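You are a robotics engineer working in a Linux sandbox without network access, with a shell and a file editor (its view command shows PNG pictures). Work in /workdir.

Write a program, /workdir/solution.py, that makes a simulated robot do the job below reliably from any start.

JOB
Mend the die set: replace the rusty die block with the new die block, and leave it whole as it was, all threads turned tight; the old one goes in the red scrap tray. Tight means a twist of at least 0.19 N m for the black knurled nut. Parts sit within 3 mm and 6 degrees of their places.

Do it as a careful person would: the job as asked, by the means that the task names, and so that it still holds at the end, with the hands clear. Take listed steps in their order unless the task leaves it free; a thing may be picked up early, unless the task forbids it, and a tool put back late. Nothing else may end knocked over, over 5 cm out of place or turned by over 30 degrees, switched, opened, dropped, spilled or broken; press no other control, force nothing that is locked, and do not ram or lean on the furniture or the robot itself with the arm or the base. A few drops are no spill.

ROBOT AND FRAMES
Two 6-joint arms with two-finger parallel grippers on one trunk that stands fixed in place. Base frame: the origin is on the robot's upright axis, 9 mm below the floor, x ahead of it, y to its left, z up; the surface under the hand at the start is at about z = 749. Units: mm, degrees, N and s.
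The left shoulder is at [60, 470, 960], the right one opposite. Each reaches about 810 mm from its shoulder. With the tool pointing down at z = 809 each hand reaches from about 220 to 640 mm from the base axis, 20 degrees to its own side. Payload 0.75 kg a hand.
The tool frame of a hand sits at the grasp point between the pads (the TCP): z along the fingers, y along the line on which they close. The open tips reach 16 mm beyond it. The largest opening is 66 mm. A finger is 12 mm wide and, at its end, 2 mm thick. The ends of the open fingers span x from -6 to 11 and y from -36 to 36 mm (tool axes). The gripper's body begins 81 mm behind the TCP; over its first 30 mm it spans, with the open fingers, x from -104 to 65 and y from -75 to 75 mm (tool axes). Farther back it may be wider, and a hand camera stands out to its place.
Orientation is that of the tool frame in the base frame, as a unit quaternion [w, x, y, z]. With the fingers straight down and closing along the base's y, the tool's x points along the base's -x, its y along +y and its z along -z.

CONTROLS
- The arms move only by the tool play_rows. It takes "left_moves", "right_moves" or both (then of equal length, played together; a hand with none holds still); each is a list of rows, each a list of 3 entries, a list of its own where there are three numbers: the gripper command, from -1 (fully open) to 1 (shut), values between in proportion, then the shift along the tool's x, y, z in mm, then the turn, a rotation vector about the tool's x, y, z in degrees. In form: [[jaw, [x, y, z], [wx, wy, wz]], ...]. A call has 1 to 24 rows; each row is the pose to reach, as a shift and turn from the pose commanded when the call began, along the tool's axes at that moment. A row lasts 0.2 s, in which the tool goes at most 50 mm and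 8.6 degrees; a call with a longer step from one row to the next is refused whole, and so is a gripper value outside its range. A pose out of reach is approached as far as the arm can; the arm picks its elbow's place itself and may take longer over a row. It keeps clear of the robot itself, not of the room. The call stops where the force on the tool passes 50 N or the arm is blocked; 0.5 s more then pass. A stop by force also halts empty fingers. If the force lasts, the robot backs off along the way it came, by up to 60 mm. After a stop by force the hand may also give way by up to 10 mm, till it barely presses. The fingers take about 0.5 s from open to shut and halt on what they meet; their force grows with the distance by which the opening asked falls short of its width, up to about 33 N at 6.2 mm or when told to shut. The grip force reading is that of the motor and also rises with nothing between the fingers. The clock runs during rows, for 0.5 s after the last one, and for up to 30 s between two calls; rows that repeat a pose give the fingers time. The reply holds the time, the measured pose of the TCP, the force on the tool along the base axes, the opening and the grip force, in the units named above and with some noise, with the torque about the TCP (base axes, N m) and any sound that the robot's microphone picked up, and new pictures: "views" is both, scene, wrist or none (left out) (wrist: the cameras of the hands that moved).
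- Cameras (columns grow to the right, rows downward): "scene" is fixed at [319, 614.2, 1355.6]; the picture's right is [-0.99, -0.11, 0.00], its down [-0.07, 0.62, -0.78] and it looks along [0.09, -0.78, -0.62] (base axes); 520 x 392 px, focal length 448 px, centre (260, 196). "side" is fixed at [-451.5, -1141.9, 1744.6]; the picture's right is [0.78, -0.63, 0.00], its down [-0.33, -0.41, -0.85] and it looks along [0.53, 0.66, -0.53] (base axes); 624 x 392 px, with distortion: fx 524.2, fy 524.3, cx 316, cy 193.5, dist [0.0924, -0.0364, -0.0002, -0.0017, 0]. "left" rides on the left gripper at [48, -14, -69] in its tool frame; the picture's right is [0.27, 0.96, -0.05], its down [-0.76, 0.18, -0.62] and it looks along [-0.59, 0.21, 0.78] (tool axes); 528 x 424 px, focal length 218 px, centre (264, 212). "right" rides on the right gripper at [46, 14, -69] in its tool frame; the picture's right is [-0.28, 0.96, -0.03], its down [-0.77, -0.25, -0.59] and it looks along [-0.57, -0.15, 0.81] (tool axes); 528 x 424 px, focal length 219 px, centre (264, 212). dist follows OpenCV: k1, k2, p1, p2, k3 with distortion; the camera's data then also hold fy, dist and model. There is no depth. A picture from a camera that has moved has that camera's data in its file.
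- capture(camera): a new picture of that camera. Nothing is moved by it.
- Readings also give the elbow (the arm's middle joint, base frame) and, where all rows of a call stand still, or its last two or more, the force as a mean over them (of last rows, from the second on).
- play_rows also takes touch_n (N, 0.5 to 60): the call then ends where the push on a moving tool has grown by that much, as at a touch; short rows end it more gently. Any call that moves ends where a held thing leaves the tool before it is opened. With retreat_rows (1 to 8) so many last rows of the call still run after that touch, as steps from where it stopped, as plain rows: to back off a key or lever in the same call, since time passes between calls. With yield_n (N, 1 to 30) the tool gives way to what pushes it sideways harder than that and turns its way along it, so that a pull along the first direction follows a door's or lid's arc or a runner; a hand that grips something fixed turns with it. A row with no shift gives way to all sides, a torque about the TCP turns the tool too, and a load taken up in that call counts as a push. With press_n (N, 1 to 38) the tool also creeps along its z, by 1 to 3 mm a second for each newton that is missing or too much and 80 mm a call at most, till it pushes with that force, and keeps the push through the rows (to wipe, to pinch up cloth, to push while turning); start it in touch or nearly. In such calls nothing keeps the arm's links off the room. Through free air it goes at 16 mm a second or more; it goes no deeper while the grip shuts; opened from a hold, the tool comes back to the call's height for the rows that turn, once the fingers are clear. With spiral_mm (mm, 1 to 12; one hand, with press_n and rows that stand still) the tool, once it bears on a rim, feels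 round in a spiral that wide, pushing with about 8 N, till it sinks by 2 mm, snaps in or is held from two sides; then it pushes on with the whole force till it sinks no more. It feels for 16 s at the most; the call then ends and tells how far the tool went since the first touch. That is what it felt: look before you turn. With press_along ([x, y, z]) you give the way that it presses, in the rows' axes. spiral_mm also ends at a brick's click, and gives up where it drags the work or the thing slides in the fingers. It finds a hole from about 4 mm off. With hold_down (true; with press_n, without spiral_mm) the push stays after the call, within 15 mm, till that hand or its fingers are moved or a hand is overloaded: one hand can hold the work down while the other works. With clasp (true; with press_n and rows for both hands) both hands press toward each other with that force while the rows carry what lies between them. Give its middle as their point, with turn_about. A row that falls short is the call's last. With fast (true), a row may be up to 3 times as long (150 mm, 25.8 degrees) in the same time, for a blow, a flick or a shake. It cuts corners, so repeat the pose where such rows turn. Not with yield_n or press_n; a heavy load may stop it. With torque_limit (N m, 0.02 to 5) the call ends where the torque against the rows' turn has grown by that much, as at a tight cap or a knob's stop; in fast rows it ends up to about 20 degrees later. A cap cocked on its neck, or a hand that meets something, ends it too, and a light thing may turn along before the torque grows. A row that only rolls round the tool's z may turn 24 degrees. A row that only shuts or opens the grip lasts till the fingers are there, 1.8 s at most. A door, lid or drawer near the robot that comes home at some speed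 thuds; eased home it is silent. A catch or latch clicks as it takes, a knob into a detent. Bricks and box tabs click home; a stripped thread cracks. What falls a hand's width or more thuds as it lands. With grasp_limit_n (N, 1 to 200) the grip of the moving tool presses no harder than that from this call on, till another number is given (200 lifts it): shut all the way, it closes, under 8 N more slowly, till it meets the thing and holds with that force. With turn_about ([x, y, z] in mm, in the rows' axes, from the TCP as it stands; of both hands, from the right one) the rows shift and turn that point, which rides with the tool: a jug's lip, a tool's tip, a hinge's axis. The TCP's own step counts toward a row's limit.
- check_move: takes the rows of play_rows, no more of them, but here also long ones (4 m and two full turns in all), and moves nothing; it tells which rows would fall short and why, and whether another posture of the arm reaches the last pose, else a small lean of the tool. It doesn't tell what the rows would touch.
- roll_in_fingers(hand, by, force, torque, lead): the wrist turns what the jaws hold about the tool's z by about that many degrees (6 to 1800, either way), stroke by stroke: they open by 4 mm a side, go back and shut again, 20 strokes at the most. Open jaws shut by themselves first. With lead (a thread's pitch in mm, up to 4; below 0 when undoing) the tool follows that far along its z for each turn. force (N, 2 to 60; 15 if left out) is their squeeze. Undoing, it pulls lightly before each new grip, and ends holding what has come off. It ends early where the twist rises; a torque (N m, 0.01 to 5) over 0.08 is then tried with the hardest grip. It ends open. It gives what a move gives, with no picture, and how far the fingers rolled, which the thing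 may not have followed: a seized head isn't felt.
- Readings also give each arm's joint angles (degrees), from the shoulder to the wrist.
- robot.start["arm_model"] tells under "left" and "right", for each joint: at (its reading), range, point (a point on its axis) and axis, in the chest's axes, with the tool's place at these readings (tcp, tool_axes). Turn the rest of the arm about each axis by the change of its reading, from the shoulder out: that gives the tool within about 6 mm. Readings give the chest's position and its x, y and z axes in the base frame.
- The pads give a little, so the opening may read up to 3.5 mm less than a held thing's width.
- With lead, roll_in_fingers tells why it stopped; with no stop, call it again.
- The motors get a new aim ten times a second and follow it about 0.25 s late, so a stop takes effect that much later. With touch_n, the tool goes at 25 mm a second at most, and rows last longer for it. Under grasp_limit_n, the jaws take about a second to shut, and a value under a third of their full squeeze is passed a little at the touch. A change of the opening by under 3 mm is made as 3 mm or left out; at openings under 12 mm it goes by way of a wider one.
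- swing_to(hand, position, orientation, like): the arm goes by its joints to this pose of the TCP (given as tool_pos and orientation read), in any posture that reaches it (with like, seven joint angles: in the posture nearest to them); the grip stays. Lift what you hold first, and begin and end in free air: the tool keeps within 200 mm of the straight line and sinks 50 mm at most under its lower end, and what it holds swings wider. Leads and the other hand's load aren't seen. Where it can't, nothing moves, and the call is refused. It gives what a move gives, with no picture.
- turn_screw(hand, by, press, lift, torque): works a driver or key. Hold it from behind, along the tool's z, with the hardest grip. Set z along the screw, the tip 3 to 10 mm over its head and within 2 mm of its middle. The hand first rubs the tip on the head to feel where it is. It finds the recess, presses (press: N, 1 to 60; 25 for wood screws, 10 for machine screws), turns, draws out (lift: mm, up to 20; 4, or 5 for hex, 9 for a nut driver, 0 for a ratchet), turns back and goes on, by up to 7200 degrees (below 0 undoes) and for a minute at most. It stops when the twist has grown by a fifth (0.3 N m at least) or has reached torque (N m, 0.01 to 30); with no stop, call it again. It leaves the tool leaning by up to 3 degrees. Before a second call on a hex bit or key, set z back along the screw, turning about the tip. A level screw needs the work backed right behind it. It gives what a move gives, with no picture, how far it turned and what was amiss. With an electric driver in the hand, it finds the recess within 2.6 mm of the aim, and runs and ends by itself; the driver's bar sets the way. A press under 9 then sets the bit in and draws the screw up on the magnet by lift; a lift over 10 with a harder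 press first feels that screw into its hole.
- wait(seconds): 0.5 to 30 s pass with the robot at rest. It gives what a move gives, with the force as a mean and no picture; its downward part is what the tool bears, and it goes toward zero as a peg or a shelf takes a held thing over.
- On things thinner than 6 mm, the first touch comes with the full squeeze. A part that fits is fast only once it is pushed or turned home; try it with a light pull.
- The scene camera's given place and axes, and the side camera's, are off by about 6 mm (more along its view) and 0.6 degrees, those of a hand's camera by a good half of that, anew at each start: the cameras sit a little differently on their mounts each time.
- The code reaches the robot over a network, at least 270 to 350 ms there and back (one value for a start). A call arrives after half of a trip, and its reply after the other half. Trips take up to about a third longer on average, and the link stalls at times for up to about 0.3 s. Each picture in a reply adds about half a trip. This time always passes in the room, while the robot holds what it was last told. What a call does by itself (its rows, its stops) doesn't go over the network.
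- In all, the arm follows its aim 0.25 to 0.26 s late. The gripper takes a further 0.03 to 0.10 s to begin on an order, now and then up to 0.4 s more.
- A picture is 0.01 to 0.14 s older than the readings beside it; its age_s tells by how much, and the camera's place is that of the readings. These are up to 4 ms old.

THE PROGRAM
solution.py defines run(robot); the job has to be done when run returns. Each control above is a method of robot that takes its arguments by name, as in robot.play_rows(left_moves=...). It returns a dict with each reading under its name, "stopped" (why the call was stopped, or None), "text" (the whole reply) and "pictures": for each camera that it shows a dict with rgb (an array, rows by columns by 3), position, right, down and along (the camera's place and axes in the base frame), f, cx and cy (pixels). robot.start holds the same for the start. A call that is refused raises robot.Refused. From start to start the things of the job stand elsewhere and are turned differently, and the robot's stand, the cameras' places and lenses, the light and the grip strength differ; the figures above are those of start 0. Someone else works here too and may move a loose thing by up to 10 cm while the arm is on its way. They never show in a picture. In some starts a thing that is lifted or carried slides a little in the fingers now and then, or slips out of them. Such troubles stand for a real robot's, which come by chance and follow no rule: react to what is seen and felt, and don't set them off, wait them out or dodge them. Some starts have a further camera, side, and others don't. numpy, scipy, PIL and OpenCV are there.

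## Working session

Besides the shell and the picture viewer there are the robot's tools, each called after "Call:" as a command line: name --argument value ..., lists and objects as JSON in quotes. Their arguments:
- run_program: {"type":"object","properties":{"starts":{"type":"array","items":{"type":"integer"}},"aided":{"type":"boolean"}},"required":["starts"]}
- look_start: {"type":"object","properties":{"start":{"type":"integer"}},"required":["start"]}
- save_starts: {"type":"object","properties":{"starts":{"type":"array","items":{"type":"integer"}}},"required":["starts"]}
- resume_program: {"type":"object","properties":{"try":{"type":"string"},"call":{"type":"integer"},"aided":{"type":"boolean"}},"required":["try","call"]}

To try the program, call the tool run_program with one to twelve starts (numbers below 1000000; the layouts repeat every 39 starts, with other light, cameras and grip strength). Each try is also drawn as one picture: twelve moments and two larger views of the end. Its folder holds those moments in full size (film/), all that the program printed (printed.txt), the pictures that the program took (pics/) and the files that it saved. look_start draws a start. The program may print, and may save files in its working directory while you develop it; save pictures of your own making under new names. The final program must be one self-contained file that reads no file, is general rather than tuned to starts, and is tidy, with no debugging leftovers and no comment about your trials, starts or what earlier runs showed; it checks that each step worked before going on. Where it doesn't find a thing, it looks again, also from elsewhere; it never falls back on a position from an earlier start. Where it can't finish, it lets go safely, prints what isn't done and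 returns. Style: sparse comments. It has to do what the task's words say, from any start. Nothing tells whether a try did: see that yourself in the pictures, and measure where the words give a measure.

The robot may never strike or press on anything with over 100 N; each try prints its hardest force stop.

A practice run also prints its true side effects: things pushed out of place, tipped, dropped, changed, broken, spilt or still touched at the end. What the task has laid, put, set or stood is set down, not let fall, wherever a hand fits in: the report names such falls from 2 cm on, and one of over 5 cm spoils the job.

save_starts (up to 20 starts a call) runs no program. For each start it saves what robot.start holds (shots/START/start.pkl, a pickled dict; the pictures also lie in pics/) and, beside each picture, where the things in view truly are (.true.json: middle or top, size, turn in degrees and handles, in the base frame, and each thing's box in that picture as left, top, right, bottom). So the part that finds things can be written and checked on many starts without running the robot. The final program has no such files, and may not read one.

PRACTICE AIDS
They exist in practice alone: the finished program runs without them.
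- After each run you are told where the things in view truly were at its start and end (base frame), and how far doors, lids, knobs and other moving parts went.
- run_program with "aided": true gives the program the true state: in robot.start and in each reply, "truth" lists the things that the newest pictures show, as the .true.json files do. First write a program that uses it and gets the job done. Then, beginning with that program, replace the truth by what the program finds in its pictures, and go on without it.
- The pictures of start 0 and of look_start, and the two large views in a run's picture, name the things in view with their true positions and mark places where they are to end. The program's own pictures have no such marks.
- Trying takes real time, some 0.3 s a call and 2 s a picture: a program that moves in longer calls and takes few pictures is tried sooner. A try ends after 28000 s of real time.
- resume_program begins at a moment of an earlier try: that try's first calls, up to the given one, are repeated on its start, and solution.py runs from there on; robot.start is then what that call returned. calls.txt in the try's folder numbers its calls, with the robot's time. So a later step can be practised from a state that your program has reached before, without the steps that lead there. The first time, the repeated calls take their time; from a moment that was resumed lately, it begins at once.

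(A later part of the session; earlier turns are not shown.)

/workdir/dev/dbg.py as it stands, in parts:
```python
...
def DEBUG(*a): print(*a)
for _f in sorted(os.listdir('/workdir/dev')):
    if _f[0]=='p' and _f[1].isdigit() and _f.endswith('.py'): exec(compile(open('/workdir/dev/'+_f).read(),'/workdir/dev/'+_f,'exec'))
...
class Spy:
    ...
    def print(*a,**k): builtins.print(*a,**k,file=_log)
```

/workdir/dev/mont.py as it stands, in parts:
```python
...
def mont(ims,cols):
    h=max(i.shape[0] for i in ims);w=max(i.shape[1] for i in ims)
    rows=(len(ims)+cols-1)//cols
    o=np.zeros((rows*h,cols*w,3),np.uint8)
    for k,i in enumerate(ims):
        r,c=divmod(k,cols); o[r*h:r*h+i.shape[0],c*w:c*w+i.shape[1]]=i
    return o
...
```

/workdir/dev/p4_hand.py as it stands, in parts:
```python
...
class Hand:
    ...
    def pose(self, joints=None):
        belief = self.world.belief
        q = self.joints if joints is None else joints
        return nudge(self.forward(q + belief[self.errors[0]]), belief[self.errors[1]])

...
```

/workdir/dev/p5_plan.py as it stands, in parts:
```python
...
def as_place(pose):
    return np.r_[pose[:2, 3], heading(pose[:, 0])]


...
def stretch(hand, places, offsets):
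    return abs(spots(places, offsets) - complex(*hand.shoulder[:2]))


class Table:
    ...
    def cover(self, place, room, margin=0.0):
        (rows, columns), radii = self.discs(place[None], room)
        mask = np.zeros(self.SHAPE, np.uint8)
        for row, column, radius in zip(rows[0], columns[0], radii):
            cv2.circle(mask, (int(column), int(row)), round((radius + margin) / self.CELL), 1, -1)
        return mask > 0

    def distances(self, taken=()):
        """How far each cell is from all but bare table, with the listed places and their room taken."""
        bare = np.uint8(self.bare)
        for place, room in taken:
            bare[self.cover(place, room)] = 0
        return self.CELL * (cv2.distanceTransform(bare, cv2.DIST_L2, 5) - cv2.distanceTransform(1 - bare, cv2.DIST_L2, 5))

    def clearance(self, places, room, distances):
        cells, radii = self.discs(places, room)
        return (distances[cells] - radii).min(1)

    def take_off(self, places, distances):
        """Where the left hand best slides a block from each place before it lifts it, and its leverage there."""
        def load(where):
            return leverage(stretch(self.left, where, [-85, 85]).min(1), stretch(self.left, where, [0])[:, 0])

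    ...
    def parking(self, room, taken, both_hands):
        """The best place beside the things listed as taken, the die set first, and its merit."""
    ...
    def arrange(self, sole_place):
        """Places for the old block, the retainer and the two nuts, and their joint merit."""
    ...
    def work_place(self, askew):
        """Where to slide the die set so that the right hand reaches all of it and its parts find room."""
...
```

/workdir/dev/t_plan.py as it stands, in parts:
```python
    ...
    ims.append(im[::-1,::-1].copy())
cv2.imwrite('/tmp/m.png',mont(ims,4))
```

```bash
cd /workdir/runs; for s in 1 8; do echo "#### $s"; grep -E "STOP|SHORT|WEAK|LOW|RETAKE|LOST|TEXT|==|snug|tight|slid|nearer|overreach|take |set " 022_start$s/log.txt | grep -v cand | sed 's/np.float64//g' | cut -c1-175; done
```

```text
#### 1
slide [-30.03 -79.98  -0.     0.02  -0.01 -26.29] {0: (85.43059993376576), -92: (62.92784467270709), 92: (118.91170343406858)}
take retainer [-0.17  0.14 -1.62 -0.24  0.29 -0.19] 23.1
slid [-1.31 -0.31  0.11 -0.34  0.72  1.68] [-4.35  4.18 -1.86  0.46  0.31  0.53] [ 7.8 17.6 -5.5] 23.1
slide [ 4.51 -4.36  0.03  0.05  0.02 -2.02] {0: (6.274620926079895), -92: (8.506517051143357), 92: (5.246180795562079)}
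== survey done: call 34 t 69 k 1.085
take nut [-0.48 -1.01 -1.32 -0.19 -0.08 -0.23] 26.5
set nut [-0.91  0.03 -1.49  0.02  0.48 -0.14] 26.3
take nut [-0.25  0.08  0.2  -0.03 -0.01  0.07] 26.8
set nut [-0.39 -0.83  0.54  0.11  0.07 -0.11] 26.8
== nuts done: call 192 t 352 k 1.087
take retainer [ 0.36  0.78  1.48 -0.42  0.33  0.19] 23.1
set retainer [ 0.06  1.41  2.29 -0.14  0.37  0.23] 23.1
take rusty die block [ 0.11  0.11  0.55 -0.36  0.01  0.01] 23.7
set rusty die block [ 1.67 -0.27  1.73  0.06 -0.28  0.14] 23.7
== take_apart done: call 231 t 417 k 1.087
take new die block [ 0.59 -0.04 -0.67  0.11  0.37  0.14] 23.7
== fit_new_block done: call 278 t 495 k 1.085
take punch pin [-0.26 -0.53 -0.79 -0.16  0.43  0.08] 12.5
take punch pin [-0.27 -0.46 -0.2  -0.04  0.02 -0.06] 12.5
take punch pin [ 0.87 -0.11  0.34  0.17 -0.05 -0.07] 12.5
== move_pins done: call 363 t 627 k 1.084
take retainer [ 0.44 -0.12 -0.28 -0.27  0.28 -0.06] 23.1
== fit_retainer done: call 386 t 662 k 1.084
take nut [ 0.2  -1.09 -0.43  0.15 -0.14  0.07] 26.3
  snug 1940.0 [-0.21  0.63  0.3 ] 27.0 [(391, -73, 810, -147, 0), (565, -232, 755, -60, 0)] [(406, -130, 777, -76, 0)]
  tight 1.12 [ 0.31 -0.16  0.32] 27.0 2.2 [(391, -73, 810, -149, 0), (565, -232, 755, -60, 0)] [(406, -130, 777, -76, 0)]
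  tight 1.27 [-0.2   0.53  0.33] 26.8 2.2 [(391, -73, 810, -151, 0), (565, -232, 755, -60, 0)] [(406, -130, 777, -76, 0)]
  tight 1.11 [0.21 0.11 0.35] 27.0 2.2 [(391, -73, 810, -152, 0), (565, -232, 755, -60, 0)] [(406, -130, 777, -76, 0)]
  tight 1.51 [-0.31  0.28  0.4 ] 26.8 2.3 [(391, -73, 810, -153, 0), (565, -232, 755, -60, 0)] [(406, -130, 777, -76, 0)]
  tight 1.21 [ 0.29 -0.15  0.35] 26.8 2.1 [(391, -73, 810, -153, 0), (565, -232, 755, -60, 0)] [(406, -130, 777, -76, 0)]
  tight 0.78 [0.23 0.05 0.25] 26.8 1.9 [(391, -73, 810, -153, 0), (565, -232, 755, -60, 0)] [(406, -130, 777, -76, 0)]
  tight 0.61 [-0.07  0.2   0.21] 26.5 1.6 [(391, -73, 810, -153, 0), (565, -232, 755, -60, 0)] [(406, -130, 777, -76, 0)]
  tight 0.69 [0.02 0.24 0.25] 26.5 1.4 [(391, -73, 810, -153, 0), (565, -232, 755, -60, 0)] [(406, -130, 777, -76, 0)]
  tight 0.98 [0.   0.17 0.29] 26.3 1.2 [(391, -73, 810, -154, 0), (565, -232, 755, -60, 0)] [(406, -130, 777, -76, 0)]
  tight 1.42 [0.09 0.19 0.36] 26.3 1.0 [(391, -73, 810, -154, 0), (565, -232, 755, -60, 0)] [(406, -130, 777, -76, 0)]
  snug 1960.0 [-0.09  0.36  0.63] 26.5 [(391, -73, 810, -167, 0), (565, -232, 755, -60, 0)] [(406, -130, 777, -76, 0)]
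  tight 2.54 [0.31 0.13 0.69] 26.5 2.2 [(391, -73, 810, -168, 0), (565, -232, 755, -60, 0)] [(406, -130, 777, -76, 0)]
  tight 1.72 [0.18 0.07 0.58] 26.8 2.1 [(391, -73, 810, -169, 0), (565, -232, 755, -60, 0)] [(406, -130, 777, -76, 0)]
  tight 1.59 [ 0.44 -0.05  0.54] 26.8 2.1 [(391, -73, 810, -169, 0), (565, -232, 755, -60, 0)] [(406, -130, 777, -76, 0)]
  tight 1.66 [0.12 0.04 0.58] 26.8 2.0 [(391, -73, 810, -169, 0), (565, -232, 755, -60, 0)] [(406, -130, 777, -76, 0)]
take nut [ 0.39  0.59 -0.02 -0.17  0.18 -0.06] 26.8
take nut [-0.13  0.01 -0.69  0.05  0.33  0.28] 26.3
  snug 1660.0 [ 0.07 -0.34  0.4 ] 26.8 [(391, -75, 810, -170, 0), (418, -188, 810, -28, 0)] [(404, -131, 777, -77, 0)]
  tight 1.56 [0.08 0.32 0.41] 26.8 2.2 [(391, -75, 810, -170, 0), (418, -188, 810, -30, 0)] [(404, -131, 777, -77, 0)]
  tight 2.18 [0.01 0.09 0.47] 26.8 2.1 [(391, -75, 810, -170, 0), (418, -188, 810, -31, 0)] [(404, -131, 777, -77, 0)]
  tight 1.88 [ 0.33 -0.28  0.37] 26.8 1.9 [(391, -75, 810, -170, 0), (418, -188, 810, -31, 0)] [(404, -131, 777, -77, 0)]
  tight 1.66 [-0.2   0.38  0.32] 26.8 1.6 [(391, -75, 810, -170, 0), (418, -188, 810, -31, 0)] [(404, -131, 777, -77, 0)]
  tight 1.46 [ 0.14 -0.25  0.34] 26.8 1.3 [(391, -75, 810, -170, 0), (418, -188, 810, -31, 0)] [(404, -131, 777, -77, 0)]
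  tight 1.24 [-0.32  0.27  0.29] 26.8 1.0 [(391, -75, 810, -170, 0), (418, -188, 810, -32, 0)] [(404, -131, 777, -77, 0)]
  tight 1.06 [ 0.28 -0.26  0.23] 26.5 0.8 [(391, -75, 810, -170, 0), (418, -188, 810, -32, 0)] [(404, -131, 777, -77, 0)]
  tight 0.77 [ 0.24 -0.12  0.12] 26.5 0.4 [(391, -75, 810, -170, 0), (418, -188, 810, -32, 0)] [(404, -131, 777, -77, 0)]
  tight 0.96 [-0.24  0.33  0.19] 26.3 0.1 [(391, -75, 810, -170, 0), (418, -188, 810, -32, 0)] [(404, -131, 777, -77, 0)]
  tight 1.12 [ 0.36 -0.21  0.34] 26.3 -0.2 [(391, -75, 810, -170, 0), (418, -188, 810, -32, 0)] [(404, -131, 777, -77, 0)]
  snug 1680.0 [ 0.22 -0.33  0.78] 26.5 [(391, -75, 810, -170, 0), (418, -188, 810, -44, 0)] [(404, -131, 777, -77, 0)]
  tight 2.83 [-0.12  0.29  0.58] 26.5 2.2 [(391, -75, 810, -170, 0), (418, -188, 810, -44, 0)] [(404, -131, 777, -77, 0)]
  tight 2.08 [0.15 0.   0.53] 26.8 2.1 [(391, -75, 810, -170, 0), (418, -188, 810, -45, 0)] [(404, -131, 777, -77, 0)]
  tight 2.18 [ 0.3  -0.19  0.49] 26.8 2.0 [(391, -75, 810, -170, 0), (418, -188, 810, -45, 0)] [(404, -131, 777, -77, 0)]
  tight 1.48 [0.02 0.05 0.29] 26.8 1.8 [(391, -75, 810, -170, 0), (418, -188, 810, -46, 0)] [(404, -131, 777, -77, 0)]
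  tight 1.7 [-0.07 -0.03  0.37] 26.8 1.7 [(391, -75, 810, -170, 0), (418, -188, 810, -48, 0)] [(404, -131, 777, -77, 0)]
  tight 1.37 [ 0.25 -0.05  0.34] 26.8 1.4 [(391, -75, 810, -170, 0), (418, -188, 810, -50, 0)] [(404, -131, 777, -77, 0)]
  tight 1.66 [ 0.5  -0.23  0.37] 26.8 1.4 [(391, -75, 810, -170, 0), (418, -188, 810, -52, 0)] [(404, -131, 777, -77, 0)]
  tight 1.74 [ 0.2  -0.1   0.48] 26.8 1.4 [(391, -75, 810, -170, 0), (418, -188, 810, -54, 0)] [(404, -131, 777, -77, 0)]
== screw_nuts_on done: call 687 t 1114 k 1.084
take rusty die block [ 0.42 -0.19  0.4  -0.05  0.12  0.12] 23.7
nearer [ 0.    0.    0.13 -0.01  0.18 -0.  ]
overreach 57.236931415541335
STOP 712 stopped in row 5 (left hand): the arm was blocked; the commanded pose is now the measured  [ 2.3 -4.2  0.3] [ 0.03  0.17 -0.04]
WEAK 57.236931415541335
STOP 716 stopped in row 4 (left hand): the arm was blocked; the commanded pose is now the measured  [ 2.4 -4.8 -2. ] [ 0.25  0.12 -0.1 ]
SHORT 716 [  5.79 -11.78  90.21  -4.07  -2.08  -0.19]
set rusty die block [ 1.37 -1.66  1.07 -0.4  -0.23  0.15] 23.7
== scrap_old_block done: call 726 t 1188 k 1.083
slide [37.82 74.44 -0.01  0.02 -0.03 24.18] {0: (83.49734182111594), -92: (57.721710422082744), 92: (116.53977179071828)}
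take retainer [-0.02  0.74  0.69  0.51 -0.4  -0.39] 23.1
slid [ 1.21  0.06 -0.24  0.48 -0.44 -1.21] [ 6.5  -6.1  -1.13 -0.89 -0.5  -0.79] [-16.8 -27.3   3.9] 23.1
slide [-6.71  6.57  0.04  0.07 -0.05  2.6 ] {0: (9.387788102664569), -92: (10.856244755916299), 92: (9.66178837602355)}
== put_set_back done: call 744 t 1224 k 1.083
#### 8
slide [ -80.66 -108.58   -0.     -0.01   -0.02  -51.86] {0: (135.2611575709399), -92: (77.56436135778996), 92: (208.61523080287412)}
take retainer [-0.21 -0.11 -0.85  0.33 -0.28 -0.27] 21.6
slid [-1.25 -0.01 -0.5  -1.01 -0.12  1.37] [-2.22  1.43 -3.86  0.94 -0.81 -1.17] [-9.5 22.  -5.5] 21.8
slide [ 1.8  -3.5   0.    0.14  0.1  -1.04] {0: (3.938300215824396), -92: (4.986565777826714), 92: (3.440577777177525)}
== survey done: call 45 t 99 k 1.010
RETAKE [-0.87 -1.2  -3.71 -0.41  0.24  0.33]
take nut [-0.22  0.19  1.13 -0.02 -0.14  0.19] 25.0
set nut [-0.45  0.01  0.77  0.36  0.08 -0.02] 24.8
take nut [-0.12  0.09 -0.78 -0.07 -0.3  -0.17] 24.6
set nut [ 0.37 -0.31 -1.01  0.11  0.3   0.05] 24.6
== nuts done: call 211 t 399 k 1.010
take retainer [ 0.19  0.88  0.58 -0.05 -0.09  0.24] 21.6
set retainer [ 0.55  1.06  3.67 -0.01 -0.03  0.06] 21.6
take rusty die block [-0.31 -0.2  -0.6   0.06  0.14  0.07] 22.0
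set rusty die block [ 0.09  0.42  2.13  0.19 -0.27  0.19] 22.0
== take_apart done: call 253 t 462 k 1.009
take new die block [-0.57 -0.49 -1.5  -0.14  0.07 -0.22] 22.0
== fit_new_block done: call 292 t 530 k 1.009
take punch pin [ 0.23 -0.44 -0.89 -0.19 -0.39  0.16] 11.6
take punch pin [-0.42 -0.   -0.83 -0.12  0.12 -0.06] 11.6
take punch pin [ 0.   -0.07  0.69  0.44 -0.03  0.2 ] 11.6
== move_pins done: call 365 t 648 k 1.008
take retainer [ 0.33  0.62  0.72  0.27  0.39 -0.18] 21.6
== fit_retainer done: call 401 t 709 k 1.009
take nut [ 0.49  0.23 -0.93 -0.05 -0.27 -0.11] 24.8
  snug 1780.0 [0.09 0.   0.27] 24.6 [(360, -23, 808, -26, 0), (536, -186, 757, 49, 0)] [(360, -77, 778, -90, 0)]
  tight 1.15 [-0.38  0.29  0.37] 24.6 2.1 [(360, -23, 808, -27, 0), (536, -186, 757, 49, 0)] [(360, -77, 778, -90, 0)]
  tight 0.86 [ 0.24 -0.08  0.27] 24.6 1.9 [(360, -23, 808, -28, 0), (536, -186, 757, 49, 0)] [(360, -77, 778, -90, 0)]
  tight 1.25 [-0.11  0.05  0.37] 24.6 1.9 [(360, -23, 808, -29, 0), (536, -186, 757, 49, 0)] [(360, -77, 778, -90, 0)]
  tight 1.15 [ 0.24 -0.04  0.34] 24.6 1.7 [(360, -23, 808, -30, 0), (536, -186, 757, 49, 0)] [(360, -77, 778, -90, 0)]
  tight 1.45 [ 0.09 -0.21  0.35] 24.6 1.6 [(360, -23, 808, -32, 0), (536, -186, 757, 49, 0)] [(360, -77, 778, -90, 0)]
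  tight 1.31 [ 0.16 -0.14  0.39] 24.6 1.3 [(360, -23, 808, -32, 0), (536, -186, 757, 49, 0)] [(360, -77, 778, -90, 0)]
  tight 1.4 [ 0.22 -0.19  0.39] 24.6 0.9 [(360, -23, 808, -33, 0), (536, -186, 757, 49, 0)] [(360, -77, 778, -90, 0)]
  tight 1.2 [ 0.25 -0.23  0.35] 24.8 0.1 [(360, -23, 808, -34, 0), (536, -186, 757, 49, 0)] [(360, -77, 778, -90, 0)]
  tight 1.34 [-0.37  0.08  0.37] 24.8 -0.1 [(360, -23, 808, -34, 0), (536, -186, 757, 49, 0)] [(360, -77, 778, -90, 0)]
  tight 1.08 [ 0.23 -0.21  0.35] 25.0 -0.7 [(360, -23, 808, -34, 0), (536, -186, 757, 49, 0)] [(360, -77, 778, -90, 0)]
LOW
  snug 1800.0 [-0.23  0.29  0.43] 24.6 [(360, -23, 808, -37, 0), (536, -186, 757, 49, 0)] [(360, -77, 778, -90, 0)]
  tight 1.52 [-0.06  0.06  0.38] 24.4 2.0 [(360, -23, 808, -38, 0), (536, -186, 757, 49, 0)] [(360, -77, 778, -90, 0)]
  tight 1.7 [-0.33  0.08  0.47] 24.4 2.0 [(360, -23, 808, -39, 0), (536, -186, 757, 49, 0)] [(360, -77, 778, -90, 0)]
  tight 1.56 [-0.38  0.11  0.38] 24.6 1.7 [(360, -23, 808, -39, 0), (536, -186, 757, 49, 0)] [(360, -77, 778, -90, 0)]
  tight 1.56 [-0.17 -0.14  0.48] 24.6 1.5 [(360, -23, 808, -40, 0), (536, -186, 757, 49, 0)] [(360, -77, 778, -90, 0)]
take nut [-0.44 -0.53 -0.81  0.32  0.41  0.16] 24.6
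  snug 1760.0 [ 0.11 -0.3   0.25] 24.6 [(359, -23, 808, -41, 0), (357, -132, 808, -8, 0)] [(358, -78, 778, -91, 0)]
  tight 0.78 [-0.02  0.03  0.32] 24.6 2.1 [(359, -23, 808, -41, 0), (357, -132, 808, -10, 0)] [(358, -78, 778, -91, 0)]
  tight 0.85 [0.18 0.05 0.22] 24.6 2.1 [(359, -23, 808, -41, 0), (357, -132, 808, -12, 0)] [(358, -78, 778, -91, 0)]
  tight 1.12 [-0.2   0.16  0.37] 24.6 2.1 [(359, -23, 808, -41, 0), (357, -132, 808, -13, 0)] [(358, -78, 778, -91, 0)]
  tight 1.05 [ 0.25 -0.06  0.29] 24.6 2.0 [(359, -23, 808, -41, 0), (357, -132, 808, -15, 0)] [(358, -78, 778, -91, 0)]
  tight 1.5 [ 0.08 -0.09  0.4 ] 24.6 2.0 [(359, -23, 808, -41, 0), (357, -132, 808, -17, 0)] [(358, -78, 778, -91, 0)]
  tight 0.78 [ 0.29 -0.12  0.34] 24.6 1.2 [(359, -23, 808, -41, 0), (357, -132, 808, -18, 0)] [(358, -78, 778, -91, 0)]
  tight 1.2 [-0.13  0.01  0.38] 24.8 0.1 [(359, -23, 808, -41, 0), (357, -132, 808, -18, 0)] [(358, -78, 778, -91, 0)]
  tight 0.88 [-0.2   0.2   0.35] 24.8 -0.7 [(359, -23, 808, -41, 0), (357, -132, 808, -18, 0)] [(358, -78, 778, -91, 0)]
  tight 0.92 [-0.28  0.19  0.32] 25.0 -1.5 [(359, -23, 808, -41, 0), (357, -132, 808, -18, 0)] [(358, -78, 778, -91, 0)]
  snug 1780.0 [ 0.15 -0.18  0.32] 24.8 [(359, -23, 808, -41, 0), (357, -132, 808, -25, 0)] [(358, -78, 778, -91, 0)]
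  tight 0.84 [-0.26  0.13  0.17] 24.6 1.9 [(359, -23, 808, -41, 0), (357, -132, 808, -25, 0)] [(358, -78, 778, -91, 0)]
  tight 0.64 [-0.05  0.06  0.16] 24.6 1.7 [(359, -23, 808, -41, 0), (357, -132, 808, -25, 0)] [(358, -78, 778, -91, 0)]
  tight 1.11 [-0.27  0.09  0.29] 24.4 1.5 [(359, -23, 808, -41, 0), (357, -132, 808, -25, 0)] [(358, -78, 778, -91, 0)]
  tight 1.09 [-0.14  0.27  0.28] 24.4 1.3 [(359, -23, 808, -41, 0), (357, -132, 808, -26, 0)] [(358, -78, 778, -91, 0)]
  tight 1.74 [ 0.06 -0.15  0.51] 24.6 1.2 [(359, -23, 808, -41, 0), (357, -132, 808, -27, 0)] [(358, -78, 778, -91, 0)]
  tight 2.17 [-0.18  0.29  0.66] 24.6 1.1 [(359, -23, 808, -41, 0), (357, -132, 808, -28, 0)] [(358, -78, 778, -91, 0)]
  tight 2.4 [ 0.21 -0.09  0.7 ] 25.2 0.4 [(359, -23, 808, -41, 0), (357, -132, 808, -28, 0)] [(358, -78, 778, -91, 0)]
== screw_nuts_on done: call 710 t 1173 k 1.009
take rusty die block [-0.73 -0.25 -0.43 -0.08 -0.36 -0.18] 22.0
nearer [-1.89 49.96 -0.09  0.05  0.07 -0.  ]
slid [ 0.05 -0.09 -0.03  0.75  0.14 -0.72] [-0.24  0.57 -0.52  0.08  0.3   0.56] [ 4.6 -8.1 -7.2] 22.0
overreach 0
set rusty die block [ 0.93 -2.68  0.9  -0.29  0.22 -0.14] 22.0
== scrap_old_block done: call 740 t 1227 k 1.008
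slide [ 86.13 107.63  -0.01   0.01   0.19  50.31] {0: (137.85086181561093), -92: (77.60305378536535), 92: (210.28520815794442)}
take retainer [-0.08 -0.48  0.33  0.43  0.27  0.15] 21.6
slid [ 1.17  0.11 -0.23  0.59  0.63 -0.96] [-6.1  -6.45  0.35 -0.51  0.46 -0.37] [-14.5   3.5   0.7] 21.6
slide [ 4.94  8.   -0.03  0.13  0.05  1.55] {0: (9.404826713002569), -92: (6.964586711788746), 92: (11.871550255181353)}
== put_set_back done: call 759 t 1259 k 1.009
```

```bash
cd /workdir/dev && cat > t_map.py <<'E'
import sys,time,glob; sys.path.insert(0,'/workdir/dev')
from dbg import *; from mont import mont
def pic(F,taken,extra=()):
    im=np.zeros((*F.SHAPE,3),np.uint8);im[F.bare]=(90,160,90);im[F.cover(F.home,SOLE_ROOM,3)]=(200,200,200)
    for pl in extra: im[F.cover(pl,BAR_ROOM)]=(150,200,255)
    for (pl,room),c in zip(taken,((0,0,0),(0,100,220),(255,80,0),(40,40,40),(40,40,40))): im[F.cover(pl,room,3*(room is SOLE_ROOM))]=c
    return im[::-1,::-1].copy()
ims=[]
for r in sys.argv[2:]:
    job,_=pickle.load(open(r+'/ck_survey.pkl','rb'));F=job.table;F.empty=F.distances();R=job.right
    if sys.argv[1]=='was':
        taken=[(as_place(job.world.pose(job.sole)),SOLE_ROOM)]+list(zip(job.parking.values(),(BAR_ROOM,BAR_ROOM,NUT_ROOM,NUT_ROOM)))
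    else:
        p=F.work_place(False);taken=[(p,SOLE_ROOM)]+list(zip(F.arrange(p)[0],(BAR_ROOM,BAR_ROOM,NUT_ROOM,NUT_ROOM)))
    p=taken[0][0];to,lev=F.take_off(taken[1][0][None],F.distances(taken[:1]))
    print(r[-11:],'k%.2f'%job.world.scale,(p-F.home).round(),'lever',stretch(R,p[None],[0]).round()[0],'clear',[round(F.clearance(pl[None],room,F.distances(taken[:i]))[0]) for i,(pl,room) in enumerate(taken)],'left',lev.round(),'slide',norm(to[0]-taken[1][0]).round())
    ims.append(pic(F,taken,to));cv2.putText(ims[-1],r.split('start')[-1],(2,222),0,.6,(255,255,255))
    if sys.argv[1]=='was' and os.path.exists(r+'/ck_screw_nuts_on.pkl'):
        job,_=pickle.load(open(r+'/ck_screw_nuts_on.pkl','rb'));w=job.world
        taken=[(as_place(w.pose(job.sole)),SOLE_ROOM),(as_place(w.pose(job.old)),BAR_ROOM)];to,lev=F.take_off(taken[1][0][None],F.distances(taken[:1]));print(lev);ims.append(pic(F,taken,to))
cv2.imwrite('/tmp/m.png',mont(ims,4))
E
python3 t_map.py was ../runs/022_start*; grep -E "^7(0[6-9]|1[0-9]|2[0-4])" ../runs/022_start1/trace.txt | cut -c1-260
```

```text
/022_start1 k1.08 [-35. -76. -24.] lever [496.] clear [62, 11, 18, 18, 18] left [491.] slide 75.0
[494.07]
/022_start8 k1.01 [ -83. -106.  -51.] lever [500.] clear [19, 13, 18, 20, 14] left [459.] slide 50.0
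[460.66]
706 l n2 j-0.5 p [313.8 -82.3 776.5] q [-61.8  47.7  77.3 -24.7  26.8  35.2] q-c [-0.01  0.49 -0.14 -0.03  0.68  0.2 ] sag [0.   0.45 0.   0.   0.1  0.  ] g 49.9 0.0 F [0.8, -2.2, -0.5] M [0.24, 0.15, -0.12] follow<aim<settle<take
707 l n2 j-0.5 p [313.9 -82.3 776.6] q [-61.8  47.7  77.3 -24.6  26.8  34.9] q-c [-0.01  0.44 -0.   -0.36  0.48  0.19] sag [0.   0.45 0.   0.   0.1  0.  ] g 49.9 0.0 F [0.6, -1.7, -0.5] M [0.16, 0.09, -0.08] follow<aim<settle<take
708 l n2 j-0.5 p [313.9 -82.3 776.6] q [-61.8  47.7  77.3 -24.6  26.8  34.9] q-c [ 0.    0.45  0.   -0.42  0.48  0.23] sag [0.   0.45 0.   0.   0.1  0.  ] g 49.9 0.0 F [-2.8, 3.1, -0.2] M [0.01, 0.07, -0.03] follow<aim<settle<take
709 l n2 j-0.5 p [313.9 -82.3 776.6] q [-61.8  47.7  77.3 -24.6  26.8  34.9] q-c [ 0.    0.45 -0.   -0.44  0.49  0.24] sag [0.   0.45 0.   0.   0.1  0.  ] g 49.9 0.1 F [-3.0, 3.0, -0.1] M [0.01, 0.06, -0.03] follow<aim<settle<take
710 l n3 j1.0 p [314.7 -82.1 776.4] q [-61.8  47.6  77.5 -24.2  26.4  34.6] q-c [-0.04  0.41  0.17  0.07  0.03 -0.1 ] sag [0.   0.45 0.   0.   0.1  0.  ] g 23.7 33.3 F [-3.1, 4.3, 1.4] M [-0.22, -0.05, 0.02] grip<take<scrap_old_block<dev_run
711 l n4 j1.0 p [311.6 -76.9 777.7] q [-61.8  47.   77.7 -22.8  28.6  33.3] q-c [ 0.05  4.53  0.1  -0.31 -0.26  0.41] sag [0.   1.57 0.53 0.   0.1  0.  ] g 23.7 32.9 F [13.5, -25.6, -22.1] M [-0.38, -0.18, 0.12] follow<move<lift<scrap_old_block
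712 l n5 j1.0 p [309.8 -73.7 777.1] q [-61.8  46.9  77.5 -21.5  30.   32. ] q-c [ 0.13  7.42  0.87  0.32  0.08 -0.02] sag [ 0.    3.39  0.54 -0.1   0.06  0.08] g 23.7 32.9 F [2.3, -4.2, 0.3] M [0.03, 0.17, -0.04] follow<move<lift<scrap_old_block
713 l n3 j1.0 p [307.8 -64.8 776.4] q [-61.7  44.6  83.8 -27.   23.2  37.8] q-c [-0.11  2.84 -0.31  0.12  0.48 -0.09] sag [0.   1.57 0.53 0.   0.1  0.  ] g 23.7 32.8 F [9.1, -15.4, -9.6] M [0.45, 0.19, -0.11] follow<move<lift<scrap_old_block
714 l n4 j1.0 p [306.2 -61.8 790.5] q [-61.6  42.6  84.  -24.6  25.8  35.4] q-c [ 0.04  3.35  0.13  0.27  0.05 -0.17] sag [0.   1.57 0.53 0.   0.1  0.  ] g 23.7 33.0 F [6.1, -11.8, -14.5] M [-0.09, -0.2, 0.08] follow<move<lift<scrap_old_block
715 l n3 j1.0 p [305.5 -62.7 795.1] q [-61.6  42.2  83.7 -24.5  26.6  35.1] q-c [ 0.17  4.5   0.77  0.12  0.29 -0.01] sag [ 0.    2.24  0.56  0.42  0.35 -0.28] g 23.7 33.0 F [8.2, -14.7, -18.8] M [0.2, 0.14, -0.07] follow<move<go<lift
716 l n5 j1.0 p [298.8 -51.6 788.7] q [-61.6  42.3  83.4 -21.4  31.1  31.5] q-c [ 0.02 12.92  2.87 -1.91 -5.7   2.53] sag [ 0.03  3.23  0.44  0.39  0.48 -0.2 ] g 23.7 32.7 F [2.4, -4.8, -2.0] M [0.25, 0.12, -0.1] follow<move<go<travel
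717 l n11 j1.0 p [302.8 -61.3 872.3] q [-61.6  34.3  81.4 -19.2  37.1  28.8] q-c [ 0.08  3.26  0.96 -0.08 -0.09  0.06] sag [0.   1.57 0.53 0.   0.1  0.  ] g 23.7 32.8 F [0.1, 0.1, -15.6] M [-0.19, -0.16, 0.08] follow<move<go<travel
718 l n15 j1.0 p [437.6 213.  874.4] q [-43.2  17.7 108.3  33.4  40.1 -81.6] q-c [-0.07  0.19  1.27 -0.97 -0.61  0.14] sag [ 0.    2.16  0.55  0.08  0.22 -0.05] g 23.7 32.6 F [-8.4, 8.1, -5.9] M [-0.26, -0.02, -0.07] follow<move<go<travel
719 l n3 j1.0 p [479.9 213.3 872.4] q [-39.4  23.1  99.9  30.9  41.6 -74.9] q-c [ 0.   -0.08  1.26 -1.21 -0.42  0.04] sag [ 0.06  1.39  0.83 -0.75 -0.26  0.02] g 23.7 33.2 F [-11.5, 9.7, -5.9] M [-0.19, -0.15, -0.07] follow<move<go<travel
720 l n3 j1.0 p [482.5 211.5 838.4] q [-39.6  27.2 101.1  35.5  37.  -80.1] q-c [ 0.17  0.03  0.24 -0.97 -0.22 -0.05] sag [ 0.11  1.18  0.84 -1.16 -0.15  0.11] g 23.7 33.7 F [2.2, -1.9, -0.6] M [0.09, 0.17, 0.18] follow<move<go<travel
722 l n3 j1.0 p [483.1 210.7 796.2] q [-39.4  32.7 100.8  38.4  33.3 -83.9] q-c [-0.02  0.05  1.2  -1.25 -0.36  0.73] sag [ 0.08  1.18  0.75 -1.02 -0.34 -0.01] g 23.7 32.9 F [-9.4, 7.2, -0.7] M [0.12, 0.18, 0.16] follow<move<go<travel
723 l n5 j1.0 p [484.7 210.1 772.9] q [-39.4  36.  100.5  41.9  31.1 -88.9] q-c [ 0.04  0.05  0.93 -1.21 -0.34  0.22] sag [ 0.08  1.2   0.76 -1.08 -0.46  0.33] g 23.7 32.7 F [-8.4, 8.6, 0.4] M [0.15, 0.28, 0.13] follow<move<set_down<scrap_old_block
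724 l n1 j1.0 p [484.8 209.1 772.8] q [-39.4  36.  100.5  41.6  30.7 -88.9] q-c [ 0.06  0.43  0.01 -0.36 -0.29  0.04] sag [0.   0.45 0.   0.   0.1  0.  ] g 23.7 32.8 F [7.3, -5.8, 2.3] M [0.41, 0.19, 0.15] follow<relax<let_go<set_down
```

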